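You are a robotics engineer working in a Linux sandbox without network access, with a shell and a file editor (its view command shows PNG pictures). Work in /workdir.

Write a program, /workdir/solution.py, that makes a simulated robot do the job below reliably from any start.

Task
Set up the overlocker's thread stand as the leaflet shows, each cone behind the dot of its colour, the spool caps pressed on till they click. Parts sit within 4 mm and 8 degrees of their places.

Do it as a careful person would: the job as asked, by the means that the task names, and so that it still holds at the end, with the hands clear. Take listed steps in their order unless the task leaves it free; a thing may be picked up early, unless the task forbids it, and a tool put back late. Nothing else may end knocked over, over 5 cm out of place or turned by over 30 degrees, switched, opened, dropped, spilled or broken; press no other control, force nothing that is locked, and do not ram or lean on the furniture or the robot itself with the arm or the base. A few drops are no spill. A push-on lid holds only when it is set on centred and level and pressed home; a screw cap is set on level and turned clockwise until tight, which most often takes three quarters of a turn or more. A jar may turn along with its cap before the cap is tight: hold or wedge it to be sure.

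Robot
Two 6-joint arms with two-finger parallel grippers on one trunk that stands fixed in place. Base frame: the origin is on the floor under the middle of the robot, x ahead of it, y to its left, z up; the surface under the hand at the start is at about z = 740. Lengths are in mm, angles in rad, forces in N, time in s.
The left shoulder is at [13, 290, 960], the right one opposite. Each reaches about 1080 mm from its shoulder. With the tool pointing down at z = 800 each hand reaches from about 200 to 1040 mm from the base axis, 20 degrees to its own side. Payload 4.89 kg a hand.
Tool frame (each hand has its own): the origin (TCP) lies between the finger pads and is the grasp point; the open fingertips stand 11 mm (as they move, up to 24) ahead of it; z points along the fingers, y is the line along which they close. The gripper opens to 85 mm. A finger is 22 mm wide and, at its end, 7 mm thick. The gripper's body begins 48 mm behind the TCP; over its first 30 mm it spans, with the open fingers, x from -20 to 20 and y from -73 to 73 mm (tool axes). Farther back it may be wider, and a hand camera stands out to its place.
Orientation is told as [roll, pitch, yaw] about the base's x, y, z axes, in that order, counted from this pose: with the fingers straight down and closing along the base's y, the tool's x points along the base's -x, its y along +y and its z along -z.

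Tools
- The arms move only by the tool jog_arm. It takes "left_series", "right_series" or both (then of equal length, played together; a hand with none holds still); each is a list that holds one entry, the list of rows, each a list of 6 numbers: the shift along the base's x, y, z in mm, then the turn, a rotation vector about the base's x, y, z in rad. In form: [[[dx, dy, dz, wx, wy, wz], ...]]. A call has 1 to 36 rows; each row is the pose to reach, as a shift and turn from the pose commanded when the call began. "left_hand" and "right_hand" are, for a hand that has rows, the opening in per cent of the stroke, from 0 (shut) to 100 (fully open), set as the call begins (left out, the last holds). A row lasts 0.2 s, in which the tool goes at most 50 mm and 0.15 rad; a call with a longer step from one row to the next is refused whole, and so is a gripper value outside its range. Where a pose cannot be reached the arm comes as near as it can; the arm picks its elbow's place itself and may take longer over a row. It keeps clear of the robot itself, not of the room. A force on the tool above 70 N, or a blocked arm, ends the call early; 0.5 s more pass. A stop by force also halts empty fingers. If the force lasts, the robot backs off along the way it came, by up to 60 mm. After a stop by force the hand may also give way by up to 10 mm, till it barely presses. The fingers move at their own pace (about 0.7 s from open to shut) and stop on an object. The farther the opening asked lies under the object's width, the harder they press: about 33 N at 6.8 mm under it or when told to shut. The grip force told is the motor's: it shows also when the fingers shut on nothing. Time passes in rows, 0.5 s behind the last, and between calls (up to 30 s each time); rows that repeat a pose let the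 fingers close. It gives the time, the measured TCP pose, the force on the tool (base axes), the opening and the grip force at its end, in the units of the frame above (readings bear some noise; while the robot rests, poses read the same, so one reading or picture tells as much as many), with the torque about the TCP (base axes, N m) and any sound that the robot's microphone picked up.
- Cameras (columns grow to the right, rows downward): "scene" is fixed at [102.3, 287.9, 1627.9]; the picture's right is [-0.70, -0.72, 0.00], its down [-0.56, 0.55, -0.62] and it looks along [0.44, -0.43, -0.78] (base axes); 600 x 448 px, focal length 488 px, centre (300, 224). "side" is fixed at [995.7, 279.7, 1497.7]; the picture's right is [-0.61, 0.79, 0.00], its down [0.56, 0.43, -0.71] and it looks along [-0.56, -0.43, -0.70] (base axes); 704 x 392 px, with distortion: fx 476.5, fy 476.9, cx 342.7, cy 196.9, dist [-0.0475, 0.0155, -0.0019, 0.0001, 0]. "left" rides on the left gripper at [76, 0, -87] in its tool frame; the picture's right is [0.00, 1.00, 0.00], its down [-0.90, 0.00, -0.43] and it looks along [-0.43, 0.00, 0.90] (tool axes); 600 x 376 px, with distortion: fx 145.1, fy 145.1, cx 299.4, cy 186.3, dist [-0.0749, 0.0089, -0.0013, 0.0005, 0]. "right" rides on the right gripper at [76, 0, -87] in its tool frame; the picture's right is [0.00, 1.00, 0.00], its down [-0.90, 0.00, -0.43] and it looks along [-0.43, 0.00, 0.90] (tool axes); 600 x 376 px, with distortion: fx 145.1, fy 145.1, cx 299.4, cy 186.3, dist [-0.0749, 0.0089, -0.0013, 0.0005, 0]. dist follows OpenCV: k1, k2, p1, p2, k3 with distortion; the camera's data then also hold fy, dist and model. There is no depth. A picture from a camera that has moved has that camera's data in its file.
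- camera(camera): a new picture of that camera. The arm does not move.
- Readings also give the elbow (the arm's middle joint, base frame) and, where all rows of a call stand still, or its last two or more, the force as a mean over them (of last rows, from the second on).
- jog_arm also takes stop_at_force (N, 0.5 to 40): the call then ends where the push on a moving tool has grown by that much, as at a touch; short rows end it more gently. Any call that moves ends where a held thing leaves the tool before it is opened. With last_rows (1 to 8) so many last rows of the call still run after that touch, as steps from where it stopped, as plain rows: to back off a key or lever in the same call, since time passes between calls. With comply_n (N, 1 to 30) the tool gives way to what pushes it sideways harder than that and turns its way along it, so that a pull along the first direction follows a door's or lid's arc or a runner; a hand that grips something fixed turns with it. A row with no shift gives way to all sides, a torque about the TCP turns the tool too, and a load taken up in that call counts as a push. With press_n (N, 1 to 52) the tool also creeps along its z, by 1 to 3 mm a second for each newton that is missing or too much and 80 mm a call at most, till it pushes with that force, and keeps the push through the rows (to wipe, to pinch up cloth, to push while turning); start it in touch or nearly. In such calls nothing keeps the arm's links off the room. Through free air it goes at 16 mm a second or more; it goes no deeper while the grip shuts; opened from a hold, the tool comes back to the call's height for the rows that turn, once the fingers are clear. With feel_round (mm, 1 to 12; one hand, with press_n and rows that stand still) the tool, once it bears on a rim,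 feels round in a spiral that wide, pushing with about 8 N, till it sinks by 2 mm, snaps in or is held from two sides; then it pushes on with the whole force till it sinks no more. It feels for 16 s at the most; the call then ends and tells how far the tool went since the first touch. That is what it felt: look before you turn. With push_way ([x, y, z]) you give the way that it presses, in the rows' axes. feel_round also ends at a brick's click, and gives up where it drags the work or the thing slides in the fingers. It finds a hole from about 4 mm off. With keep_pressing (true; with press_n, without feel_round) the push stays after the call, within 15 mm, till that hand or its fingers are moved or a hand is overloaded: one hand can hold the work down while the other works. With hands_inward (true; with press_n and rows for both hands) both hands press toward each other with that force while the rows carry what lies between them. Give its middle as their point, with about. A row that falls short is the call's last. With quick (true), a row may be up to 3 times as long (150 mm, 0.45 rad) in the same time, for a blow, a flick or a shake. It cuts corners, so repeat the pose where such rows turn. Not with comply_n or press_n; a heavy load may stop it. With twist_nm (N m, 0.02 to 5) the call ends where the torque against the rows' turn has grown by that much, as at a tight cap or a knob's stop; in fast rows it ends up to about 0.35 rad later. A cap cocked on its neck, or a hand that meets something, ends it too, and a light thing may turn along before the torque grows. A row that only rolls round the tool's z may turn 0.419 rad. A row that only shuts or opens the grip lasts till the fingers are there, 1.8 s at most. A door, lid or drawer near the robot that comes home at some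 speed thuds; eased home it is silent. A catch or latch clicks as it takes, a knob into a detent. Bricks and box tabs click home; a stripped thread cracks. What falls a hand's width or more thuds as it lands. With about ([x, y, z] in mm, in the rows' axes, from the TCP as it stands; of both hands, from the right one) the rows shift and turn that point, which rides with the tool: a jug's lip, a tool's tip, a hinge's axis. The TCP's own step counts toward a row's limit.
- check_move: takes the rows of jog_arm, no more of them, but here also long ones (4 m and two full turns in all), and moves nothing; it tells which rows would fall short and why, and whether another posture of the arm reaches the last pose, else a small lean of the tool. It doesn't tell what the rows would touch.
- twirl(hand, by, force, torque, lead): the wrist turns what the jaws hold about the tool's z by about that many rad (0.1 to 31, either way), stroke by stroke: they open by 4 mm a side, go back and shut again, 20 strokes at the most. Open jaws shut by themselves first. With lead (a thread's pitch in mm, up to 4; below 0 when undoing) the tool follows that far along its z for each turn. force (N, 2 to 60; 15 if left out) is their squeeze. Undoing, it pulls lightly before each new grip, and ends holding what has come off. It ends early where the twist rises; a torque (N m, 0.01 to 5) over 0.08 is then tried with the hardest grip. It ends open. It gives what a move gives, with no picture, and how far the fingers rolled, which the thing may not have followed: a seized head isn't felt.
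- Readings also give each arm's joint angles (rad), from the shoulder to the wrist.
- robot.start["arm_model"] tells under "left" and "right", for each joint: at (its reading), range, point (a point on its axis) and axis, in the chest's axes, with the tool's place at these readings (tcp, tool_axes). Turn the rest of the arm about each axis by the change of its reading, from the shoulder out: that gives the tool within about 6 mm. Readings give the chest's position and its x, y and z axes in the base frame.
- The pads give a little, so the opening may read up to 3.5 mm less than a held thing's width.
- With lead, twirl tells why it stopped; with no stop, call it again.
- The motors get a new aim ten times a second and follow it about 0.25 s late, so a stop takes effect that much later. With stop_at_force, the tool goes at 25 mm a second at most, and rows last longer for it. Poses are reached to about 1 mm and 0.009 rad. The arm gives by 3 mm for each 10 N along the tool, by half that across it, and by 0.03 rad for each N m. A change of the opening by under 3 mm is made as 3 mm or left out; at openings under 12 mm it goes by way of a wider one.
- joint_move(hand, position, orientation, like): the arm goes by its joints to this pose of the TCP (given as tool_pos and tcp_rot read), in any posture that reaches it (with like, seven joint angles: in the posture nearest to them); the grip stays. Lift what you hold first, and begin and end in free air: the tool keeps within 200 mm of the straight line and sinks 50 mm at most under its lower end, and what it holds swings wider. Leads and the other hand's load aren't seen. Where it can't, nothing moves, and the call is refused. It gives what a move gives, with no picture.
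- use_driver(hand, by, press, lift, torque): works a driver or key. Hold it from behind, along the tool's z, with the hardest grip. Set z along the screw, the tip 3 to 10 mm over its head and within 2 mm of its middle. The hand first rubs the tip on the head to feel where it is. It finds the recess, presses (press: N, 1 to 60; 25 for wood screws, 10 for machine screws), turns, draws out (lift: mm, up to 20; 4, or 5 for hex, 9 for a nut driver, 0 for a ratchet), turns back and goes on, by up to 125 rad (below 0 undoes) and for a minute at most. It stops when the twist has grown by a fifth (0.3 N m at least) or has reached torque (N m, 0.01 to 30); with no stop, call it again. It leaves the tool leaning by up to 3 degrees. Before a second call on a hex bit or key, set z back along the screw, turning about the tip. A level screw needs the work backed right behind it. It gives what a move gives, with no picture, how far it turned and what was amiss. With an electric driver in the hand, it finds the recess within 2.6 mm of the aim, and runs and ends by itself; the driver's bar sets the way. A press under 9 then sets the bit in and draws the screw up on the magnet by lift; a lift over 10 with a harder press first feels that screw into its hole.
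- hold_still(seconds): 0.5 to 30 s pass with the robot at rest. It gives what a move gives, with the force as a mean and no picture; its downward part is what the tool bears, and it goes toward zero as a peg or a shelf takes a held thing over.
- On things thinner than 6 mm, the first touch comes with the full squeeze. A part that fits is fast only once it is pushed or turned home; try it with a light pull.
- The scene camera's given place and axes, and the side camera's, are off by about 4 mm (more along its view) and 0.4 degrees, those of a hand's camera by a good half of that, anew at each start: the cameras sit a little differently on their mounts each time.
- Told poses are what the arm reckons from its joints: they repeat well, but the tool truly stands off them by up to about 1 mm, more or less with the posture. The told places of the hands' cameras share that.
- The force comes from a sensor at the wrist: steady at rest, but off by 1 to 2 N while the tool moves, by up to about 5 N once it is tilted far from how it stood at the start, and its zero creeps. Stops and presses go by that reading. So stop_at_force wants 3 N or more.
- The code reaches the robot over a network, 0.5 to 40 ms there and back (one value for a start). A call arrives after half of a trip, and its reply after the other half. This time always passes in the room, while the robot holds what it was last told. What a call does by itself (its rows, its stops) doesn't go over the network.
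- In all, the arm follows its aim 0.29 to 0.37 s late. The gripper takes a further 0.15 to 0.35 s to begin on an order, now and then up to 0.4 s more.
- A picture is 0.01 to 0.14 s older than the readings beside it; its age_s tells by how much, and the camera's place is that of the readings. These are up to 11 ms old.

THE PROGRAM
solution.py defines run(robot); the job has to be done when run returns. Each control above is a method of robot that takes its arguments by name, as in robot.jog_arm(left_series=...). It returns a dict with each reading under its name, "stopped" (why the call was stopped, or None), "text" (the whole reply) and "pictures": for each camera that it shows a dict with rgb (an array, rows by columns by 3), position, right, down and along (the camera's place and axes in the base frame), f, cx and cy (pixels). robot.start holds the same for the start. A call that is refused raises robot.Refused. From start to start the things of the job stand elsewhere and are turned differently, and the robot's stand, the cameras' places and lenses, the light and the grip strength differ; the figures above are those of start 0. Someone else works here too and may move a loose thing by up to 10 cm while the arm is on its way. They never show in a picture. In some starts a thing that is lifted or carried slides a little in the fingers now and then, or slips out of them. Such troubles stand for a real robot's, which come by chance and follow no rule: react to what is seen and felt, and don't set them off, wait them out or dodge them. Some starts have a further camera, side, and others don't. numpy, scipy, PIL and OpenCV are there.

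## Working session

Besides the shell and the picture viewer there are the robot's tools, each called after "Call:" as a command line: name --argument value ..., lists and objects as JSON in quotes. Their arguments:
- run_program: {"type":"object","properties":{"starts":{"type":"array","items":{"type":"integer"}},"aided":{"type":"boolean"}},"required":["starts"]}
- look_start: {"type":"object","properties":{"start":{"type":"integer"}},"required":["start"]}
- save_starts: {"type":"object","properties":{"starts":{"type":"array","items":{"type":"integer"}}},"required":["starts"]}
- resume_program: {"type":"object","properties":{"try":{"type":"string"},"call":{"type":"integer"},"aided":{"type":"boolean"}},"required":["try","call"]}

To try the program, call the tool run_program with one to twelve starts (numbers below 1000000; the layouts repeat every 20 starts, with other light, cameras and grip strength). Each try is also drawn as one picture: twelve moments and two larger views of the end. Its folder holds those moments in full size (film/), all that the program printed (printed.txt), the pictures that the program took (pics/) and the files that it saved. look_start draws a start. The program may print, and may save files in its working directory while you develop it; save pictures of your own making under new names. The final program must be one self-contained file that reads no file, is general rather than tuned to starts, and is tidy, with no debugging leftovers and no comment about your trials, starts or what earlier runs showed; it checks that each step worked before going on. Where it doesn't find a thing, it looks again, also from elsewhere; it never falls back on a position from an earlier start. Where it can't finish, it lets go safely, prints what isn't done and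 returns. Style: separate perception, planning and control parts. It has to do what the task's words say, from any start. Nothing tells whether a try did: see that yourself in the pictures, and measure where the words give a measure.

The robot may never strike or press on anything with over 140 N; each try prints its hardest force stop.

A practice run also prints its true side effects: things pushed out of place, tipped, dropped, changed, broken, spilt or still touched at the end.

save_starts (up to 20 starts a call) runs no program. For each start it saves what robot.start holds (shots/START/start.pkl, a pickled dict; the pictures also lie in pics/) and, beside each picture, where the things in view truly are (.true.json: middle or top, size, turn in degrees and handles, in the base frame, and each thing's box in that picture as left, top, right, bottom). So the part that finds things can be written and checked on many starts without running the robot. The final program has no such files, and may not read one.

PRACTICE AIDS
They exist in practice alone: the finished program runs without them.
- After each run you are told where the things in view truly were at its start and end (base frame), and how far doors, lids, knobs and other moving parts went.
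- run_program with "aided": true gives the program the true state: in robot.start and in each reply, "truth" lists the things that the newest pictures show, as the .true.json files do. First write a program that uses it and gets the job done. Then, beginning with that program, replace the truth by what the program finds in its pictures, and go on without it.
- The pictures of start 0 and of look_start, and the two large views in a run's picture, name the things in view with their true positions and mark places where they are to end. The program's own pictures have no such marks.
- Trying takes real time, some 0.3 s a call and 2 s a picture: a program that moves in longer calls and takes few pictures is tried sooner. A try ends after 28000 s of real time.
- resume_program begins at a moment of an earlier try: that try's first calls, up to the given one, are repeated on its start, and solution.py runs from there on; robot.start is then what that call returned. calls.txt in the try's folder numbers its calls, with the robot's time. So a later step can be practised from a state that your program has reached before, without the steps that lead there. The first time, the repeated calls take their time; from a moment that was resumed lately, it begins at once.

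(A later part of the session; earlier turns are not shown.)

```bash
cd /workdir && cat src/d_plan.py
```

```text
# ======================================================================================
# Planning
# ======================================================================================

MAX_TILT = 1.1      # of the tool from straight down
LAST_DROP = 2.5     # a part may be let go that high over the mat
HOVER = 20          # between a part and the top of what it goes on or in
CRAMPED = 320       # an arm is cramped with its wrist nearer than this to its upright axis


def cheapest_first(options):
    """The items of (cost, item) pairs in the order of their costs, without those of infinite cost."""
    return [item for cost, item in sorted(options, key=lambda option: option[0]) if cost < np.inf]


class Terrain:
    """The height of whatever stands on the table, as seen from above."""
    CELL = 2.0

    def __init__(self, scene, things, floor):
        self.corner = scene.home[:2] - [600, 900]
        self.floor, self.scene = floor, scene
        self.tops = np.zeros((550, 900), np.float32)
        if scene.mat:
            outline = np.int32(self._cells(scene.mat.skin()))[::-1].T
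            cv2.fillConvexPoly(self.tops, cv2.convexHull(outline), float(scene.level))
        for thing in things:
            points = thing.bulk()
            np.maximum.at(self.tops, self._cells(points), points[:, 2])
        self._widened = {}

    def _cells(self, points):
        cells = np.round((points[:, :2] - self.corner) / self.CELL).astype(int)
        return tuple(np.clip(cells, 0, np.array(self.tops.shape) - 1).T)

    def widened(self, margin):
        if margin not in self._widened:
            disc = cv2.getStructuringElement(cv2.MORPH_ELLIPSE, (2 * round(margin / self.CELL) + 1,) * 2)
            self._widened[margin] = cv2.dilate(self.tops, disc)
        return self._widened[margin]

    def depth(self, points, margin):
        """How far the points must rise to pass over everything within the margin round them."""
        return float((np.maximum(self.widened(margin)[self._cells(points)], self.floor) - points[:, 2]).max())

    def share_blocked(self, points, margin):
        return float((self.widened(margin)[self._cells(points)] > points[:, 2]).mean())

    def depth_in_leaflet(self, points):
        """The same for the space where the leaflet may stand."""
        behind = points[:, 0] - self.scene.leaflet_x
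        near = (behind > 0) & (np.abs(points[:, 1] - self.scene.home[1]) < 400)
        tops = self.scene.level + np.minimum(3.5 * behind[near], 265)
        return float((tops - points[near, 2]).max(initial=-1000))

    def clearing(self, points, margin):
        return max(self.depth(points, margin), self.depth_in_leaflet(points))


class Workspace:
    """Rules of thumb for where one arm moves with ease."""

    def __init__(self, root, side):
        self.root, self.side = np.array(root, float), side

    def bearing(self, pose):
        return float(np.arctan2(pose.p[1] - self.root[1], pose.p[0] - self.root[0]))

    def swing_and_yaw(self, pose):
        """The tool's lean and its yaw, the yaw counted so that the wrist never winds up."""
        swing = turn_between(-Z, pose.axis)
        yaw = Pose(R=swing.T @ pose.R @ DOWN).yaw
        return Pose().turn_to(Pose(R=swing)), self.bearing(pose) + wrap(yaw - self.bearing(pose))

    def wrist(self, pose):
        """The wrist's direction and distance from the arm's upright axis, and its height over the root."""
        wrist = pose.p - 242 * pose.axis - self.root
        outward = unit(wrist * [1, 1, 0])
        return outward, wrist @ outward, wrist[2]

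    def strain(self, pose):
        """Zero where the arm is at ease, over 1 where it is stretched, cramped or wound too far."""
        outward, radius, height = self.wrist(pose)
        link = unit(np.cross(np.cross(Z, outward), -pose.axis))
        reach = np.linalg.norm(np.sqrt(max(radius ** 2 - 134 ** 2, 0)) * outward + height * Z - 100 * link)
        wound = abs(self.swing_and_yaw(pose)[1] - self.bearing(pose))
        return max(0, (reach - 780) / 35, (CRAMPED - radius) / 70, (wound - 2.3) / 0.4)

    def between(self, start, end, step=25, turn_step=0.12):
        """Poses from the start to the end, both included, that cramp the arm no more than these two."""
        (swing0, yaw0), (swing1, yaw1) = self.swing_and_yaw(start), self.swing_and_yaw(end)
        turning = np.linalg.norm(swing1 - swing0) + abs(yaw1 - yaw0)
        count = int(max(np.linalg.norm(end.p - start.p) / step, turning / turn_step)) + 1
        least = min(CRAMPED, self.wrist(start)[1], self.wrist(end)[1])

        def pose_at(share):
            swing, yaw = swing0 + share * (swing1 - swing0), yaw0 + share * (yaw1 - yaw0)
            pose = Pose(start.p + share * (end.p - start.p), turn(swing) @ turn(yaw * Z) @ DOWN)
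            outward, radius, _ = self.wrist(pose)
            return pose.shifted(max(0, least - radius) * outward)

        return [pose_at(share) for share in np.linspace(0, 1, count + 1)]

    def route(self, start, end, body, terrain, laden):
        """A path that clears the terrain with the body's points; with a load, no higher than needed."""
        straight = self.between(start, end, 8, 0.045)
        gone = np.array([np.linalg.norm((pose.p - start.p)[:2]) for pose in straight])
        best, clearance = None, 18 if laden else 10     # a load may slide down in the fingers
        for bow in (0, -45, 45, -90) if laden and gone[-1] > 150 else (0,):
            bows = bow * np.minimum(1, np.minimum(gone, gone[-1] - gone) / 90)
            poses = [pose.shifted(aside * X) for pose, aside in zip(straight, bows)]
            need = [pose.p[2] + clearance + terrain.clearing(pose.apply(body), 9) for pose in poses]
            need = maximum_filter1d(need, 9)    # the arm cuts corners
            need = np.minimum(np.maximum.accumulate(need), np.maximum.accumulate(need[::-1])[::-1])
            heights = np.maximum(need, min(start.p[2], end.p[2]) if laden else [pose.p[2] for pose in poses])
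            poses = [pose.at_height(z) for pose, z in zip(poses, heights)]
            cost = (heights.mean() + 0.2 * abs(bow) + 100 * max(map(self.strain, poses[::3]))
                    + max(0, terrain.scene.home[0] - 160 - min(pose.p[0] for pose in poses)))
            if best is None or cost < best[0]:
                best = cost, poses
        poses = best[1]
        return [poses[0], *poses[:-1:2 if laden else 3], poses[-1], poses[-1], end]

    def viewpoints(self, point, offset, yaw, tilt, terrain, gap):
        """Tool poses that have the point at that offset from the camera, nearest to the wish first."""
        options = []
        for swerve, lean in itertools.product(wrap(all_round(12)), (0, -0.3, 0.3)):
            rotation = turn((yaw + swerve) * Z) @ turn(-(tilt + lean) * Y) @ DOWN
            pose = Pose(point - rotation @ (CAMERA + offset), rotation)
            lift = max(0, 12 + terrain.clearing(pose.apply(hand_skin(gap)), 10))
            pose = pose.shifted(lift * Z)
            if self.strain(pose) < 1:
                options.append((abs(swerve) + 3 * abs(lean) + lift / 60 + 2 * self.strain(pose), pose))
        return cheapest_first(options)


@dataclass(eq=False)
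class Grip:
    """A way to hold a part: the tool's pose in the part's frame, but for a spin about its axis."""
    pose: Pose
    width: float
    opening: float
    lean: float = 0         # of the tool against the part's axis
    from_above: bool = False
    give: float = 3.5       # the jaws may shut that much farther than the width


def grips_for(shape, angle):
    """The grips square to the axis that may suit a part which is at that angle from upright."""
    rules = shape.handling
    for lean, side in itertools.product(np.pi / 16 * np.arange(-15, 17), rules.sides):
        rotation, spin = turn(-lean * Y) @ DOWN, Pose(R=turn(side * Z))
        way, sin, cos = rotation[:, 2], np.sin(lean), np.cos(lean)
        if abs(lean) < MAX_TILT:
            beyond = 12 * abs(sin)
            if angle > 1:
                beyond = min(beyond, rules.width / 2 - 1.2 - 11 * cos)
            tips = np.array([np.sign(lean) * beyond, 0, rules.lowest + 11 * abs(sin)])
            yield Grip(spin * Pose(tips - fingertip_depth(rules.width) * way, rotation),
                       rules.width, rules.width + rules.spare, lean, from_above=True)
        elif rules.rests:
            for beyond, across in ((6, 0), (4, 0), (4, 3 * np.sign(lean))):
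                tips = rules.waist * Z + min(beyond, rules.girth / 2 - 1.2) * way + across * np.cross(way, Y)
                yield Grip(spin * Pose(tips - fingertip_depth(rules.girth) * way, rotation),
                           rules.girth, rules.girth + 20, lean)


def tip_clearance(shape, grip, angle):
    """How high the fingertips are over the ground when the part rests at that angle, leaning to the tool."""
    up = np.array([-np.sign(grip.lean) * np.sin(angle), 0, np.cos(angle)])
    corners = grip.pose.apply([(x, 0, fingertip_depth(grip.width)) for x in (-11, 11)])
    return (corners @ up).min() - (shape.skin @ up).min()


def turning_grips(shape, angle, end):
    """The grips that can turn a part from one angle against upright to another, the least tilted first."""
    options = []
    for grip in grips_for(shape, angle):
        tilt = max(abs(angle - abs(grip.lean)) * (angle > 0.5), abs(end - abs(grip.lean)))
        if tilt < MAX_TILT and tip_clearance(shape, grip, end) > -LAST_DROP:
            if angle < 1 or tip_clearance(shape, grip, angle) > 0.8:
                options.append((tilt, grip))
    return cheapest_first(options)


def ends_for(shape, angle):
    """The angles at which a part that is now at that angle may be set down, the most useful first."""
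    rules = shape.handling
    return (*rules.rights, *[rest for rest in rules.rests if rest < min(3, angle + 0.7)])


def goes_straight(part):
    """Whether the part's pose in the jaws would be sure enough to take it to its seat in one go."""
    return part.tilt < 0.1 or (part.shape in RODS and (part.tilt < 0.28 or abs(part.tilt - np.pi / 2) < 0.02))


def pinches_for(part):
    """Tool poses that have some stretch of the part between the pads, with its width and a cost."""
    shape, skin = part.shape, part.skin()
    sizes = shape.high - shape.low
    length, lengthwise = sizes.max(), part.pose.R[:, sizes.argmax() if sizes.max() > 60 else 2]
    stations = np.linspace(-1, 1, 9) * (length / 2 - 10) if length > 80 else (0, -5, 5, -10, 10)
    tilts = (0, -0.4, 0.4, -0.75, 0.75, -1.05, 1.05)
    for station, yaw, tilt in itertools.product(stations, all_round(24), tilts):
        rotation = turn(yaw * Z) @ turn(tilt * Y) @ DOWN
        frame = Pose(part.centre + station * (lengthwise if length > 80 else rotation[:, 0]), rotation)
        skew = np.arcsin(min(1, abs(lengthwise @ frame.R[:, 1])))
        skew = skew if length > 80 else min(skew, np.pi / 2 - skew)
        between = frame.local(skin)
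        between = between[np.abs(between[:, 0]) < 12]
        if len(between) == 0 or (length > 60 and skew > 0.2):
            continue
        (_, left, near), (_, right, far) = between.min(0), between.max(0)
        width = round(right - left)
        cost = 2 * abs(tilt) + 4 * abs(station) / length + width / 25 + 3 * skew
        for short in (0, 5, 10) if width < 73 else ():
            tips = (near + far) / 2 + min(8, (far - near) / 2) - short
            yield frame * Pose((0, (left + right) / 2, tips - fingertip_depth(width))), width, cost + short


@dataclass
class Plan:
    """Where a part is picked and where it is let go, as tool poses in the part's frame."""
    grip: Grip
    pick: Pose
    place: Pose
    spot: Pose = None   # where it is set down on the mat, if it does not go to its seat


class Planner:
    """Chooses grips for one part that the arm reaches and that keep the hand clear of everything."""

    def __init__(self, scene, workspace, reaches, part):
        self.scene, self.workspace, self.reaches = scene, workspace, reaches
        self.part, self.shape, self.angle = part, part.shape, part.tilt
        others = scene.things(but=part)
        self.elsewhere = Terrain(scene, others, scene.table)
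        # What the part rests on is no higher than its underside, however that was measured.
        underside = part.skin()[:, 2].min()
        self.around = Terrain(scene, others, min(scene.table, underside))
        self.around.tops[np.abs(self.around.tops - underside) < 3] = underside
        self._picks = {}

    def cost(self, tool, grip, terrain, rise):
        """How awkward the tool's pose is; infinite if it will not do."""
        tilt, roll = angle_between(tool.axis, -Z), abs(tool.R[2, 1])
        if tilt > MAX_TILT or roll > 0.45:
            return np.inf
        strain = max(self.workspace.strain(tool), self.workspace.strain(tool.shifted(rise * Z)))
        skin = tool.apply(np.r_[hand_skin(grip.width), hand_skin(grip.opening)])
        if strain >= 1 or terrain.depth(skin, 2) >= 0:
            return np.inf
        crowding = sum(terrain.depth(skin, margin) > 0 for margin in (4, 8, 14))
        wish = -self.workspace.side * np.pi / 2 + wrap(2 * self.scene.base.pose.yaw) / 2
        swerve = abs(wrap(self.workspace.swing_and_yaw(tool)[1] - wish))
        near_leaflet = max(0, terrain.depth_in_leaflet(skin)) / 15
        return 2 * tilt + 6 * roll + crowding + 2 * strain + swerve + near_leaflet

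    def holds(self, pose, grip, terrain, rise=60):
        """The ways to hold the part in that pose with that grip, the best first."""
        holds = [Pose(R=turn(spin * Z)) * grip.pose for spin in all_round(self.shape.handling.symmetry)]
        return cheapest_first((self.cost(pose * hold, grip, terrain, rise), hold) for hold in holds)

    def reachable(self, pose, holds, rise=60):
        return next((hold for hold in holds[:4] if self.reaches(pose * hold, rise)), None)

    def is_untried(self, hold):
        tool = self.part.pose * hold
        return all(np.linalg.norm(tool.turn_to(failed)) + np.linalg.norm(tool.p - failed.p) / 40 > 0.45
                   for failed in self.part.setbacks if failed)

    def pick(self, grip):
        """The best way to take hold of the part with that grip, or None."""
        if grip not in self._picks:
            holds = filter(self.is_untried, self.holds(self.part.pose, grip, self.around))
            self._picks[grip] = self.reachable(self.part.pose, list(holds))
        return self._picks[grip]

    def to_seat(self, seat, rise):
        """A plan that takes the part to its seat in one go, or None."""
        if not goes_straight(self.part):
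            return None
        for grip in turning_grips(self.shape, self.angle, 0):
            holds = self.holds(seat, grip, self.elsewhere, rise) if grip.from_above else []
            pick = holds and self.pick(grip)
            if pick and self.shape is MAST:     # it goes in turned as it stood in the rack, if it can
                picking = self.part.pose * pick
                holds.sort(key=lambda hold: np.linalg.norm((seat * hold).turn_to(picking)) > 0.8)
            place = pick and self.reachable(seat, holds, rise)
            if place:
                return Plan(grip, pick, place)
        return None

    def to_mat(self, near):
        """A plan that sets the part down on a free spot, as nearly upright as may be, or None."""
        rules = self.shape.handling
        for end in ends_for(self.shape, self.angle):
            for grip in turning_grips(self.shape, self.angle, end):
                landing = self.pick(grip) and self.landing(grip, end, near)
                if landing:
                    return Plan(grip, self.pick(grip), *landing)
        rests = sorted((*rules.rights[:1], *rules.rests), key=lambda rest: abs(rest - self.angle))
        for grip in self.pinches()[:12]:
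            if self.reaches(self.part.pose * grip.pose, 60):
                for end in (*rests[:2], self.angle):
                    landing = self.landing(grip, end, near)
                    if landing:
                        return Plan(grip, grip.pose, *landing)
        return None

    def pinches(self):
        """Makeshift grips for a part that is hemmed in, the best first."""
        part, options = self.part, []
        for tool, width, cost in pinches_for(part):
            for spare in (14, 7, 4):
                opening = width + spare
                hand = np.r_[hand_skin(width), hand_skin(opening)]
                lift = max(0, 1 + self.around.depth(tool.apply(hand), 2))
                raised = tool.shifted(lift * Z)
                if lift < 8 and self.pads_cover(raised, width) and self.passes_part(raised, opening):
                    grip = Grip(part.pose.inverse() * raised, width, opening, give=0.6 * width)
                    options.append((cost + lift / 3 + self.cost(raised, grip, self.around, 60), grip))
                    break
        return [grip for grip in cheapest_first(options) if self.is_untried(grip.pose)]

    def pads_cover(self, tool, width):
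        """Whether the pads reach as far as where the part is that wide."""
        x, y, z = tool.local(self.part.skin()).T
        covered = (np.abs(x) < 11) & (z < fingertip_depth(width) - 1)
        return covered.any() and np.ptp(y[covered]) > 0.94 * width

    def passes_part(self, tool, opening):
        """Whether the open hand comes down to that pose without touching the part."""
        trail = tool.apply(hand_skin(opening)) + np.arange(0, 60, 3)[:, None, None] * Z
        return not self.shape.contains(self.part.pose.local(trail)).any()

    def slide(self, way):
        """How far the part should slide that way to lie freest, and what share of it that frees."""
        shape, terrain = self.shape, self.around
        inset = (shape.skin[::3] - shape.middle) * (1 - 6 / (shape.high - shape.low))
        core = self.part.pose.apply(shape.middle + inset)
        gains = {0: 0}
        for length in range(30, 220, 10):
            moved = core + length * way
            off_table = np.any(np.abs(self.scene.mat.pose.local(moved.mean(0))[:2]) > (190, 420))
            if off_table or terrain.share_blocked(moved, 0) > terrain.share_blocked(core, 0) + 0.03:
                break
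            gains[length] = terrain.share_blocked(core, 22) - terrain.share_blocked(moved, 22)
        return max(gains.items(), key=lambda item: min(item[1], 0.7))

    def shove(self):
        """Where the shut fingers start to push the part into the open, and by what shift; or None."""
        skin, fist, options = self.part.skin(), Grip(Pose(), 0, 0), []
        for heading in self.scene.base.pose.yaw + all_round(16):
            way, across = turn(heading * Z)[:, :2].T
            length, gain = self.slide(way)
            if gain < 0.05:
                continue
            rear = skin[skin @ way < (skin @ way).min() + 3].mean(0)
            for aside, side, tilt in itertools.product((0, -10, 10), (-1, 1), (0, -0.4, 0.4)):
                rotation = turn((heading + side * np.pi / 2) * Z) @ turn(tilt * Y) @ DOWN
                tips = rear - 18 * way + aside * across
                tips[2] = skin[:, 2].min() + 2.5 + 11 * abs(np.sin(tilt))
                tool = Pose(tips - fingertip_depth(0) * rotation[:, 2], rotation)
                cost = max(self.cost(tool.shifted(gone * way), fist, self.around, 60)
                           for gone in range(0, length + 11, 10))
                if cost < np.inf and self.passes_part(tool, 0):
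                    cost += length / 50 + abs(aside) / 10 - 8 * gain
                    options.append((cost, (tool, (length + 9) * way)))
        return next(((tool, shift) for tool, shift in cheapest_first(options)[:12]
                     if self.reaches(tool, 60) and self.reaches(tool.shifted(shift), 60)), None)

    def landing(self, grip, angle, near):
        """A hold and a pose in which the part can be set down on a free piece of the mat, or None."""
        shape, terrain = self.shape, self.elsewhere
        grid = itertools.product(range(-110, 111, 20), range(-350, 351, 20), [0])
        spots = self.scene.mat.pose.apply(list(grid))
        spots[:, 2] = self.scene.level

        def awkwardness(spot):
            crowding = sum(terrain.depth(spot[None] + Z, margin) > 0 for margin in (30, 40, 56, 76))
            strain = self.workspace.strain(Pose(spot + 60 * Z, DOWN))
            return 150 * crowding + np.linalg.norm(spot - near) + 300 * strain

        onward = [other for end in (0, *ends_for(shape, angle)) if end < angle - 0.7
                  for other in turning_grips(shape, angle, end)]
        tried = []
        for spot in sorted(spots, key=awkwardness):
            if len(tried) == 10 or any(np.linalg.norm(spot - other) < 35 for other in tried):
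                continue
            tried.append(spot)
            for yaw in np.pi + all_round(8) if shape is not GUIDE else (0, -0.8, 0.8, 1.57):
                pose = resting(shape, angle, yaw, spot[2]).shifted(spot * [1, 1, 0])
                skin = pose.apply(shape.skin)
                if terrain.depth(skin + Z, 10) > 0 or self.scene.ground(skin).min() < spot[2] - 4:
                    continue
                if angle > 1 and not any(self.holds(pose, other, terrain) for other in onward):
                    continue
                hold = self.reachable(pose, self.holds(pose.shifted(LAST_DROP * Z), grip, terrain))
                if hold:
                    return hold, pose
        return None
```

```bash
cd /workdir && cat src/e_control.py; sed -n 1,250p src/f_job.py
```

```text
# ======================================================================================
# Control
# ======================================================================================

MOST_ROWS = 36      # in one call


class Mishap(Exception):
    """Something did not go as planned."""


class OutOfReach(Mishap):
    """The arm cannot get there."""


class DeadEnd(Mishap):
    """No picture shows the part, or there is no way to take hold of it."""


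class Dropped(Mishap):
    """The part has left the fingers."""

    def __init__(self, shape):
        super().__init__(f"the {shape.name} slipped out of the fingers")
        self.shape = shape


class Arm:
    """One arm with its gripper and camera."""

    def __init__(self, robot, name):
        self.robot, self.name = robot, name
        self.side = 1 if name == "left" else -1
        root = np.add(robot.start["arm_model"][name]["point"][0], robot.start["chest position"])
        self.workspace = Workspace(root, self.side)
        self.mount = Pose()
        self.load = None    # the held part, with its pose in the tool frame
        self.width = 0      # of the held part
        self.snapped = False
        self._note(robot.start)

    def _note(self, reply):
        self.snapped |= "snap" in reply.get("text", "")
        if self.name + "_tool_pos" in reply:
            rotation = Rotation.from_euler("xyz", reply[self.name + "_tcp_rot"]).as_matrix()
            self.pose = Pose(reply[self.name + "_tool_pos"], rotation @ DOWN)
            self.gap = float(reply[self.name + "_finger_gap"])
        if self.load and (self.gap < self.width - 4 or "left the tool" in (reply.get("stopped") or "")):
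            shape, self.load = self.load.shape, None
            raise Dropped(shape)

    def _series(self, poses):
        rows = [[*map(float, pose.p - self.pose.p), *map(float, self.pose.turn_to(pose))] for pose in poses]
        return {self.name + "_series": [rows]}

    def _jog(self, poses, opening=None, **options):
        if opening is not None:
            options[self.name + "_hand"] = float(np.clip(opening / 0.85, 0, 100))
        try:
            reply = self.robot.jog_arm(**self._series(poses), **options)
        except self.robot.Refused as refusal:
            raise Mishap(f"a move was refused: {refusal}") from refusal
        self._note(reply)
        return reply["stopped"]

    def held(self):
        """The held part as it stands in the room."""
        return self.load and Thing(self.load.shape, self.pose * self.load.pose)

    def body(self, opening=None):
        """Points on the hand and on its load, in the tool frame."""
        skins = [hand_skin(round(gap)) for gap in (self.gap, opening) if gap is not None]
        return np.concatenate(skins + ([self.load.bulk()] if self.load else []))

    def look(self):
        reply = self.robot.camera(camera=self.name)
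        self._note(reply)
        return View(reply["pictures"][self.name], self.pose, self.gap, self.mount)

    def reaches(self, pose, rise=0):
        """Whether the arm gets to the pose, to that much above it and a little to either side."""
        aside = 6 * unit((pose.p - self.workspace.root) * [1, 1, 0])
        above = pose.shifted(rise * Z)
        poses = self.workspace.between(self.pose, above, 300, 0.8)[1:]
        first = len(poses)
        poses += [above.shifted(aside), above.shifted(-aside), pose.shifted(-aside), pose.shifted(aside)]
        try:
            text = self.robot.check_move(**self._series(poses))["text"]
        except self.robot.Refused:
            return False
        short_rows = re.findall(r"\d+", text.split("(")[0])
        return all(int(row) < first for row in short_rows) and "no clear" not in text

    def _rows(self, path, step):
        """The path from where the arm is, cut into steps that it can make."""
        rows = []
        for start, end in zip([self.pose, *path], path):
            count = max(np.linalg.norm(end.p - start.p) / step, np.linalg.norm(start.turn_to(end)) / 0.14)
            rows += [start.toward(end, share) for share in np.linspace(0, 1, int(count) + 2)[1:]]
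        return rows

    def move(self, path, opening=None, step=30):
        """Goes through the poses in free air."""
        end, rest = path[-1], [*path, path[-1]]
        for _ in range(8):
            rows = self._rows(rest, step)
            stopped, rest = self._jog(rows[:MOST_ROWS], opening), rows[MOST_ROWS:]
            if stopped:
                raise Mishap(f"the {self.name} arm was stopped: {stopped}")
            if not rest:
                break
        if np.linalg.norm(self.pose.p - end.p) > 4:
            self._jog([self.pose.toward(end, share) for share in (0.3, 0.6, 1, 1)])
        if np.linalg.norm(self.pose.p - end.p) > 8:
            raise Mishap(f"the {self.name} arm fell short")

    def rise(self, height, step=30):
        self.move([self.pose.shifted(height * Z)], step=step)

    def aim(self, pose, point=np.zeros(3), tolerance=0.5):
        """Brings a point of the tool frame exactly to where it is in that pose.

        The joints ignore very short moves, so each correction takes a run-up.
        """
        run_up = 8 * turn(self.workspace.bearing(pose) * Z) @ [0.6, 0.8, 0.4]
        for _ in range(3):
            miss = pose.apply(point) - self.pose.apply(point)
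            if np.linalg.norm(miss[:2]) < tolerance and abs(miss[2]) < 3:
                return
            self.move([pose.shifted(run_up), pose.shifted(run_up), pose])

    def feel(self, shift, force, step=5.0):
        """Goes straight by the shift till the push has grown by the force; tells whether it did."""
        shares = np.linspace(0, 1, min(MOST_ROWS, int(np.linalg.norm(shift) / step) + 1) + 1)[1:]
        poses = [self.pose.shifted(share * shift) for share in shares]
        return self._jog(poses, stop_at_force=force) is not None

    def lower(self, distance, force, step=5.0):
        return self.feel(-distance * Z, force, step)

    def open(self, opening):
        self.load = None
        self._jog([self.pose], opening)

    def shut(self):
        self._jog([self.pose], 0)
        return self.gap


# ======================================================================================
# Job
# ======================================================================================

ATTEMPTS = 14       # at one step
OVER_CONES, OVER_ALL = 66, 155  # heights above the mat
SETBACKS = (Mishap, ValueError, LookupError)    # the latter two: a fit to a picture broke down
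TOUCH = 6           # the force that counts as a touch
# Where a part is tried, across and along the jaws, if it does not go in where it is aimed.
TAPS = ([(0, 0)],
        [(0, 0), (1.6, 0), (-1.6, 0), (0.8, 1.4), (-0.8, -1.4), (-0.8, 1.4), (0.8, -1.4)],
        [(3.2, 0), (-3.2, 0), (2.4, 1.4), (-2.4, -1.4), (2.4, -1.4), (-2.4, 1.4), (0, 2.8), (0, -2.8)],
        [(0, 0), (4.8, 0), (-4.8, 0), (4, 1.4), (-4, -1.4), (4, -1.4), (-4, 1.4), (6.4, 0), (-6.4, 0)])


@dataclass(eq=False)
class Step:
    """One part's way onto the stand."""
    shape: Shape
    seat: Pose              # on the base
    entry: float            # how far it slides in or on
    needs: object = None    # the step whose part it goes on
    done: bool = False

    def __str__(self):
        return f"{self.shape.name} at {self.seat.p[1]:+.0f} mm along the base"


def steps_for(base, dots):
    """The leaflet's steps; each row is filled from the end that is far from its parts."""
    foot = BASE_HEIGHT - HOLE_DEPTH
    top = foot + SPINDLE.height
    layers = [([SPINDLE] * 4, foot, HOLE_DEPTH, 1), ([HOLDER] * 4, BASE_HEIGHT, top - BASE_HEIGHT, -1),
              ([CONES[dot] for dot in dots], BASE_HEIGHT + 4, top - BASE_HEIGHT - 4, 1),
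              ([CAP] * 4, top - 14, 14, -1)]
    steps, below = [], [None] * 4
    for shapes, height, entry, side in layers:
        below = [Step(shape, Pose((SPINDLE_X, y, height)), entry, needs)
                 for shape, y, needs in zip(shapes, SLOTS, below)]
        steps += sorted(below, key=lambda step: side * (base.pose * step.seat).p[1])
    mast = Step(MAST, Pose((MAST_X, 0, foot)), HOLE_DEPTH)
    return [*steps, mast, Step(GUIDE, Pose((MAST_X, 0, foot + MAST.height - 16)), 16, mast)]


class Job:
    def __init__(self, robot):
        self.left, self.right = Arm(robot, "left"), Arm(robot, "right")
        self.arm = None     # the one at work; the other is parked
        self.scene = None
        self.steps = []
        self.missing = {}   # for each shape that has gone astray, where it was last

    # ---- Getting about ----

    def over_all(self):
        """The height above the mat that clears whatever may stand there, seen or not."""
        return OVER_ALL + BASE_HEIGHT * all(thing.shape is not MAST for thing in self.scene.things())

    def travel(self, pose, opening=None, floor=None):
        """Goes to the pose; the empty hand passes over the floor's height, a load only over what is there."""
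        arm, scene = self.arm, self.scene
        floor = self.over_all() if floor is None else floor
        if arm.load:
            floor = 0 if len(scene.loose) + len(scene.fitted) + 1 >= len(self.steps) else OVER_CONES
        terrain = Terrain(scene, scene.things(), scene.level + floor)
        arm.move(arm.workspace.route(arm.pose, pose, arm.body(opening), terrain, bool(arm.load)), opening)

    def look_at(self, point, distance, yaw=None, tilt=0, opening=None, aside=0, floor=None):
        arm, scene = self.arm, self.scene
        floor = floor or self.over_all()
        yaw = -arm.side * np.pi / 2 if yaw is None else yaw
        hanging = max(0, arm.load.skin()[:, 2].max() - 20) if arm.load else 0
        terrain = Terrain(scene, scene.things(), scene.level + floor + hanging)
        poses = arm.workspace.viewpoints(np.array(point), distance * Z - aside * X, yaw, tilt, terrain,
                                         round(opening or arm.gap))
        pose = next((pose for pose in poses[:8] if arm.reaches(pose)), None)
        if pose is None:
            raise OutOfReach("no viewpoint is in reach")
        self.travel(pose, opening)
        return arm.look()

    def park(self):
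        if self.arm:
            x, y, z = self.scene.home
            self.travel(Pose((np.clip(x - 50, 420, 550), y + 430 * self.arm.side, z + 300), DOWN))
            self.arm = None

    def use(self, arm):
        if arm is not self.arm:
            self.park()
            self.arm = arm

    def arms_for(self, point):
        """Both arms, the better suited first."""
        aside = point[1] - self.scene.base.pose.p[1]
        in_reach_of_both = abs(aside) < 60 and point[0] > 380
        if self.arm and (in_reach_of_both or np.linalg.norm((point - self.arm.pose.p)[:2]) < 120):
            left_first = self.arm is self.left
        else:
            left_first = aside > -60 if point[0] > 380 else point[1] > 0
        return (self.left, self.right) if left_first else (self.right, self.left)

    # ---- Getting to know the table ----

    def look_for_base(self):
        for x, y in ((520, 0), (740, 0), (380, 0), (620, 200), (620, -200)):
            views = []
            for arm in (self.left, self.right) if y >= 0 else (self.right, self.left):
                lookout = Pose((x, y + 280 * arm.side, TABLE_LEVEL + 320), DOWN)
                arm.move([arm.pose.at_height(lookout.p[2]), lookout], 85)
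                views.append(arm.look())
            found = [base for view in views if (base := find_base(view, (x + 40, y), (320, 400)))]
            if found:
                return max(found, key=lambda base: base.score)
        raise Mishap("the base was not found")

    def survey(self, arm):
        """Pictures of that arm's side of the table."""
        self.use(arm)
        x, y, z = self.scene.home
        return [self.look_at((x + ahead, y + aside * arm.side, z), 300, 0, opening=85)
                for ahead, aside in ((-120, 340), (20, 280), (-110, 120))]

    def calibrate_camera(self, arm):
        """Finds how the camera really sits, from views all round the base; gives the colours of its dots."""
        self.use(arm)
        across = -arm.side * np.pi / 2
        for _ in range(3):
            top = self.scene.base.pose.apply(BASE_HEIGHT * Z)
            floor = OVER_CONES if self.scene.rack else OVER_ALL
            views = [self.look_at(top, distance, yaw, tilt, floor=floor) for distance, yaw, tilt in (
                (270, -across, 0), (240, 0, 0.5), (240, across, 0.5), (190, across, 0))]
            base, mount = calibrate(self.scene.base, views)
            if base.score > 0.55:
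                self.scene.base, arm.mount = base, mount
                return read_dots(base, views)
            self.relocate_base()
        raise Mishap(f"the {arm.name} camera could not be calibrated")

    def relocate_base(self):
        for ahead in (0, -80, 60):
            view = self.look_at(self.scene.base.pose.p + ahead * X, 300, 0)
            if self.scene.find_pushed_base([view]):
                return
        raise Mishap("the base was not found again")

    def get_to_know_table(self):
        scene = self.scene = Scene(self.look_for_base())
        self.use(self.left)
        views = {arm: self.survey(arm) for arm in (self.right, self.left)}
        if not scene.find_rack(views[self.left]):
            scene.find_rack(views[self.right])
        for arm in (self.right, self.left):
            dots = self.calibrate_camera(arm)
            for view in views[arm]:
                view.camera = view.told * arm.mount
        scene.level = scene.base.pose.p[2]
        scene.take_stock(views[self.right] + views[self.left])
        self.steps = steps_for(scene.base, dots)

    def open_seats(self, shape):
        """The seats that a part of that shape could have fallen into."""
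        def alike(other):
            return other is shape or (other in CONES.values() and shape in CONES.values())
        return [self.scene.base.pose * step.seat for step in self.steps
                if alike(step.shape) and not step.done and (not step.needs or step.needs.done)]

    def sweeps(self, near):
        """Pictures of the table round that point, then of both its sides, each with the area they show."""
        x, y, z = self.scene.home
        near = np.array([np.clip(near[0], x - 200, x + 110), near[1], z])
        first, second = self.arms_for(near)
        self.use(first)
        yield [self.look_at(near + shift, 250, 0, opening=85) for shift in (
            (20, 70 * first.side, 0), (40, -70 * first.side, 0), (-80, 0, 0))], near[:2], (170, 220)
        for arm in (first, second):
            yield self.survey(arm), (x - 20, y + 310 * arm.side), (300, 370)

    def hunt(self, shape, near):
        """Yields matches for a part that has gone missing near the point, the likeliest first."""
        scene, doubtful = self.scene, []
        for views, middle, reach in self.sweeps(near):
            if not scene.follow_base(views):
                scene.find_pushed_base(views)
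            if shape in RODS:
                scene.find_pushed_rack(views)
            found = scene.find_strays(shape, views, middle, reach, self.open_seats(shape))
            yield from (part for part in found[:2] if part.plausible)
            doubtful += [part for part in found if not part.plausible]
        yield from sorted(doubtful, key=lambda part: -part.score)[:3]

    # ---- Picking ----

    def locate(self, shape):
        """A part of that shape; whatever has gone astray is sought first."""
        scene = self.scene
        while self.missing:
            part = self.seek(*self.missing.popitem())
            if part and part.shape is shape:
                return part
        parts = [thing for thing in scene.loose if thing.shape is shape]
        part = min(parts, default=None,     # a fallen one goes first, else the farthest
                   key=lambda part: (len(part.setbacks), part.pose.axis[2] > 0.8, -part.distance(scene.base)))
        part = part or self.seek(shape, scene.base.pose.p)
        if part is None:
            raise DeadEnd(f"no {shape.name} was found")
        return part

    def seek(self, shape, near):
        """Finds one more part of that shape and notes it in the scene; None if there is none."""
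        for match in self.hunt(shape, near):
            part = self.examine(match)
            if part:
                self.scene.loose.append(foot_toward(part, near) if shape is MAST else part)
                return self.scene.loose[-1]
            self.scene.phantoms.append(match)
        return None

    def views_round(self, point):
        """Close pictures of the point from several sides, as far as the arms get there."""
        views = []
        for arm in self.arms_for(point):
            self.use(arm)
            for yaw, tilt in ((0, 0.6), (-np.pi / 2, 0.6), (-np.pi / 2, 0)):
                with contextlib.suppress(Mishap):
                    views.append(self.look_at(point, 170, yaw * arm.side, tilt, 60, floor=OVER_CONES))
            if len(views) > 1:
                break
        return views

    def examine(self, match):
        """Looks at a match from several sides; gives the part if it is real."""
        scene = self.scene
        scene.loose.append(match)
        try:
            views = self.views_round(match.centre)
            part = views and scene.examine(match, views, self.open_seats(match.shape))
        finally:
            scene.loose.remove(match)
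        return part if part and part.plausible else None

    def is_seated(self, part, step):
        seat = self.scene.base.pose * step.seat
        turned = 0 if part.shape is not GUIDE else abs(wrap(part.pose.yaw - seat.yaw))
        return np.linalg.norm(part.pose.p - seat.p) < 3.5 and max(turned, part.tilt) < 0.1

    def measure(self, part, views, slack):
        """Updates the part's pose from the views, unless the newest shows that it has gone."""
```

```bash
cd /workdir && sed -n 250,600p src/f_job.py
```

```text
        """Updates the part's pose from the views, unless the newest shows that it has gone."""
        others = self.scene.things(but=part)
        seen = refine(part, views[-1:], (slack, slack, 0.7, 0.02, 0.02, 0.05), others)
        if seen.score < (0.17 if part.shape in RODS else 0.25) or seen.distance(part) > 2 * slack:
            return False
        if part.shape is SPINDLE and part.pose.axis[2] > 0.99:
            views = views[:1]   # the nearer views show it end-on, and less exactly
        settled = max((self.scene.settle(start, views, others, self.open_seats(part.shape))
                       for start in (part, seen)), key=lambda fit: fit.score)
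        unspun = turn_between(part.pose.axis, settled.pose.axis) @ part.pose.R
        part.pose = Pose(settled.pose.p, unspun) if part.shape.round else settled.pose
        part.score = settled.score
        return part.plausible

    def forget(self, part):
        """Notes that the part is not where, or not how, it was thought to be."""
        self.scene.loose.remove(part)
        self.missing[part.shape] = part.centre

    def confirm(self, part, views, slack):
        if not self.measure(part, views, slack):
            self.forget(part)
            raise Mishap(f"the {part.shape.name} is no longer there")

    def close_in(self, part):
        """Measures the part from close above, a standing mast from a little aside; gives that view."""
        rules, tall = part.shape.handling, part.shape.height * abs(part.pose.axis[2])
        yaw, aside = (0, 40) if tall > 120 else (None, 0)
        view = self.look_at(part.centre, 150 + tall / 2, yaw, 0, rules.width + rules.spare, aside, OVER_CONES)
        self.confirm(part, [view], 4)
        return view

    def prepare(self, part, step=None, near=None):
        """Closes in with an arm that can take the part to the step's seat or, failing that, to the mat.

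        Gives the plan and the close view, or twice None.
        """
        first, second = self.arms_for(part.centre)
        turns = [(first, True), (second, True)]
        if step and goes_straight(part):
            turns = [(first, False), (second, True), (first, True)]
        for arm, mat_will_do in turns:
            self.use(arm)
            with contextlib.suppress(OutOfReach):
                view = self.close_in(part)
                part.pose = facing_down(part, self.scene.base.pose)
                planner = Planner(self.scene, arm.workspace, arm.reaches, part)
                plan = step and planner.to_seat(self.scene.base.pose * step.seat, step.entry + HOVER + 10)
                if not plan and mat_will_do:
                    plan = planner.to_mat(part.centre if near is None else near)
                if plan:
                    return plan, view
        return None, None

    def pick(self, part, plan, view):
        arm, grip = self.arm, plan.grip
        tips = (part.pose * plan.pick).apply(fingertip_depth(grip.opening) * Z)
        reach = part.skin()[:, 2].max() if part.shape is not GUIDE else part.centre[2] + 10
        hover = max(40, reach - tips[2] + 20)
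        self.travel((part.pose * plan.pick).shifted(hover * Z), grip.opening, floor=0)
        views = [view, arm.look()]
        self.confirm(part, views, 1.5)
        target = part.pose * plan.pick
        if np.linalg.norm(arm.pose.turn_to(target)) > 0.2:
            self.forget(part)
            raise Mishap(f"the {part.shape.name} lies otherwise than it seemed")
        arm.aim(target.shifted(hover * Z), tolerance=0.7)
        if arm.lower(arm.pose.p[2] - target.p[2], TOUCH):
            if arm.pose.p[2] > target.p[2] + 4:
                part.setbacks += (target,)
                raise Mishap(f"the fingers met something over the {part.shape.name}")
            arm.rise(2)
        self.confirm(part, [*views, arm.look()], 1.5)
        before = arm.pose.inverse() * part.pose
        if not -grip.give < arm.shut() - grip.width < 2:
            part.setbacks += (target,)
            if len(part.setbacks) > 1:
                self.forget(part)
                self.scene.phantoms.append(part)
            raise Mishap(f"the jaws shut to {arm.gap:.0f} mm on the {part.shape.name}")
        self.scene.loose.remove(part)
        arm.load, arm.width = Thing(part.shape, squared(before, plan.pick.inverse())), arm.gap
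        way = part.pose.axis if part.shape in RODS and part.pose.axis[2] > 0.96 else Z
        arm.move([arm.pose.shifted(self.way_out(part) * way)], step=12)

    def way_out(self, part):
        """How far straight up the part must go to be free of whatever it stands in or on."""
        terrain = Terrain(self.scene, self.scene.things(), self.scene.level)
        return max(0, terrain.depth(part.bulk(), 2)) + 15

    # ---- Placing ----

    def hover_over(self, step, plan, picked):
        """Carries the load over its seat and measures both; gives the part's pose when seated."""
        arm, scene, confirmed = self.arm, self.scene, False
        for _ in range(4):
            spin = plan.place * plan.pick.inverse()
            tool = scene.base.pose * step.seat * spin * arm.load.pose.inverse()
            self.travel(tool.shifted((step.entry + HOVER) * Z))
            view = arm.look()
            if abs(arm.gap - arm.width) > 1.5:
                arm.load.pose = arm.pose.inverse() * arm.held().pose.shifted(-HOVER * Z)
                raise Mishap(f"the {step.shape.name} has shifted in the fingers")
            seen = measure_load(view, Thing(step.shape, arm.pose * picked), scene.things())
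            arm.load.pose = arm.pose.inverse() * seen.pose
            if scene.follow_base([view], seen) or confirmed:
                return scene.base.pose * step.seat * spin
            before = scene.base.centre
            self.relocate_base()
            confirmed = np.linalg.norm(scene.base.centre - before) < 2
        raise Mishap("the base does not stay put")

    def insert(self, step, plan):
        """Lowers the load into its seat, feeling round for it if need be."""
        arm, picked = self.arm, self.arm.load.pose
        for taps in TAPS:
            seated = self.hover_over(step, plan, picked)
            tool = seated * arm.load.pose.inverse()
            along = unit(tool.R[:, 1] * [1, 1, 0])
            for a, b in taps:
                offset = a * np.cross(along, Z) + b * along
                arm.aim(tool.shifted(offset + (step.entry + 10) * Z), arm.load.pose.p)
                if self.slide_home(step, seated.p[2]):
                    return
                arm.rise(max(5, seated.p[2] + step.entry + 10 - arm.held().pose.p[2]))
        raise Mishap(f"the {step.shape.name} does not go into its seat")

    def slide_home(self, step, level):
        """Lowers the load, and presses a cap; tells whether it went in or on."""
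        arm = self.arm

        def short():
            return arm.held().pose.p[2] - level

        arm.lower(short() + 10, TOUCH)
        if short() > step.entry - 7:
            return False
        if step.shape is CAP:
            for force in (25, 35):
                if not arm.snapped:
                    arm.lower(force * 0.7, force, step=1)
            return arm.snapped
        if short() > 4:
            arm.lower(short() + 6, 2 * TOUCH, step=3)
        return True

    def let_go(self, opening, top):
        """Opens the jaws and lifts them over that height."""
        arm = self.arm
        arm.open(opening)
        arm.rise(max(20, top + 45 - arm.pose.p[2]))

    def set_down(self, hold, spot, opening):
        arm = self.arm
        tool = spot * hold
        sag = max(0, spot.apply(arm.load.shape.skin)[:, 2].min() - tool.apply(arm.load.skin())[:, 2].min())
        self.travel(tool.shifted((25 + sag) * Z))
        arm.lower(35 + sag, TOUCH / 2, step=3)
        part = arm.held()
        self.let_go(opening, part.skin()[:, 2].max())
        settled = part if part.shape in RODS else self.examine(part)    # it may have tipped over
        if settled:
            self.scene.loose.append(settled)
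        else:
            self.missing[part.shape] = part.centre

    def check_seated(self, step):
        """Whether the part shows in its seat, from where the hand is or from another side."""
        scene = self.scene
        for second_look in (False, True):
            seat = scene.base.pose * step.seat
            view = self.look_at(seat.p + 60 * Z, 200, 0, floor=OVER_CONES) if second_look else self.arm.look()
            part = refine(Thing(step.shape, seat), [view], (1, 1, 1.5, 0.01, 0.01, 0.02), scene.things())
            if part.score > PLAUSIBLE and self.is_seated(part, step):
                return True
        return False

    # ---- The steps ----

    def make_room(self, part):
        """Frees a part that no grip suits: a twin goes first, a neighbour is taken away, or it is pushed."""
        part.setbacks += (None,)
        if any(other.shape is part.shape and not other.setbacks for other in self.scene.loose):
            return
        for other in self.in_the_way(part):
            away = part.centre + 200 * unit((other.centre - part.centre) * [1, 1, 0])
            plan, view = self.prepare(other, near=away)
            if plan:
                self.pick(other, plan, view)
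                self.set_down(plan.place, plan.spot, plan.grip.opening)
                return
        self.shove(part)

    def in_the_way(self, part):
        """The part's loose neighbours, the nearest first, if it could be gripped without them."""
        neighbours = [other for other in self.scene.loose if other is not part and part.gap_to(other) < 90
                      and not (other.shape in RODS and other.pose.axis[2] > 0.95)]
        cleared = copy.copy(self.scene)
        cleared.loose = [thing for thing in self.scene.loose if thing not in neighbours]
        if neighbours and any(Planner(cleared, arm.workspace, lambda *_: True, part).to_mat(part.centre)
                              for arm in (self.left, self.right)):
            return sorted(neighbours, key=part.gap_to)
        return []

    def shove(self, part):
        """Pushes the part into the open with shut fingers."""
        for arm in self.arms_for(part.centre):
            self.use(arm)
            plan = Planner(self.scene, arm.workspace, arm.reaches, part).shove()
            if plan:
                start, shift = plan
                hover = np.ptp(part.skin()[:, 2]) + 25
                self.travel(start.shifted(hover * Z), 0, floor=0)
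                arm.aim(start.shifted(hover * Z), tolerance=0.7)
                self.forget(part)
                if arm.lower(hover, TOUCH):
                    arm.rise(2)
                arm.feel(shift, TOUCH)
                arm.move([arm.pose.shifted(-5 * unit(shift))])
                arm.rise(hover)
                self.missing[part.shape] = arm.pose.p
                return
        self.forget(part)
        raise DeadEnd(f"no grip suits the {part.shape.name}")

    def attempt(self, step):
        """Takes a part to its seat, or at least a stage toward that; tells whether it is seated."""
        scene = self.scene
        part = self.locate(step.shape)
        if self.is_seated(part, step) and step.shape is not CAP:
            scene.loose.remove(part)
            return True
        plan, view = self.prepare(part, step)
        if plan is None:
            self.make_room(part)
            return False
        arm = self.arm
        self.pick(part, plan, view)
        if plan.spot:
            self.set_down(plan.place, plan.spot, plan.grip.opening)
            return False
        arm.snapped = False
        try:
            self.insert(step, plan)
        except Dropped:
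            if not (arm.snapped and step.shape is CAP):
                raise
        except Mishap:
            self.put_aside(plan)
            raise
        seat = scene.base.pose * step.seat
        self.let_go(plan.grip.opening, seat.p[2] + max(step.shape.height, step.entry))
        if arm.snapped if step.shape is CAP else self.check_seated(step):
            return True
        self.missing[step.shape] = seat.p
        raise Mishap(f"the {step.shape.name} does not show in its seat")

    def put_aside(self, plan):
        arm, rules = self.arm, self.arm.load.shape.handling
        arm.rise(self.way_out(arm.held()))
        planner = Planner(self.scene, arm.workspace, arm.reaches, arm.held())
        landing = planner.landing(plan.grip, (rules.rights or rules.rests)[0], arm.pose.p)
        if landing:
            self.set_down(*landing, plan.grip.opening)

    def free_hand(self):
        """Lowers what the hand still holds till it touches, lets go and lifts the hand."""
        arm = self.arm
        if arm is None:
            return
        if arm.load:
            arm.lower(170, TOUCH)
        arm.open(min(85, arm.gap + 22) if arm.gap > 5 else 45)
        arm.rise(max(10, self.scene.level + 150 - arm.pose.p[2]))

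    def recover(self, mishap):
        """Notes what has gone astray and frees the hand."""
        arm = self.arm
        if isinstance(mishap, Dropped):
            self.missing[mishap.shape] = arm.pose.p
        elif arm and arm.load:
            self.missing[arm.load.shape] = arm.pose.p
        for _ in range(2):
            with contextlib.suppress(Mishap):
                return self.free_hand()

    def carry_out(self, step):
        dead_ends = 0
        for _ in range(ATTEMPTS):
            try:
                if self.attempt(step):
                    step.done = True
                    self.scene.fitted.append((step.shape, step.seat))
                    return
            except SETBACKS as mishap:
                print(f"{step}: {mishap}")
                self.recover(mishap)
                dead_ends += isinstance(mishap, DeadEnd)
                if dead_ends == 3:
                    return

    def run(self):
        try:
            self.get_to_know_table()
        except SETBACKS as mishap:
            print(f"Not done: the whole stand, because {mishap}")
            return
        # Each step gets a second chance before the guide comes over the cones.
        for step in (*self.steps[:-2] * 2, *self.steps[-2:] * 2):
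            if not step.done and (step.needs is None or step.needs.done):
                self.carry_out(step)
        with contextlib.suppress(Mishap):
            self.park()
        for step in self.steps:
            if not step.done:
                print(f"Not done: {step}")


def facing_down(part, base):
    """The part's pose, spun so that its x points downward or, if it is round and upright, as the base's."""
    axis = part.pose.axis
    if not part.shape.round and (part.shape is GUIDE or axis[2] > 0.9):
        return part.pose
    wish = base.R[:, 0] if abs(axis[2]) > 0.995 else -Z
    x = unit(wish - (wish @ axis) * axis)
    return Pose(part.pose.p, np.c_[x, np.cross(axis, x), axis])


def foot_toward(rod, point):
    """A fallen rod with two like ends, taken to have toppled away from the point."""
    nearer = np.linalg.norm((rod.top - point)[:2]) < np.linalg.norm((rod.pose.p - point)[:2])
    return end_for_end(rod) if rod.pose.axis[2] < -0.5 or (rod.pose.axis[2] < 0.5 and nearer) else rod


def squared(measured, planned):
    """A part's pose in the tool frame once the pads have centred and aligned it."""
    pads = 12 * Z
    error = measured * planned.inverse()
    pitch = turn(Pose().turn_to(error) * Y)
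    return Pose((error.apply(pads) - pitch @ pads) * [1, 0, 1], pitch) * planned


def run(robot):
    Job(robot).run()
```

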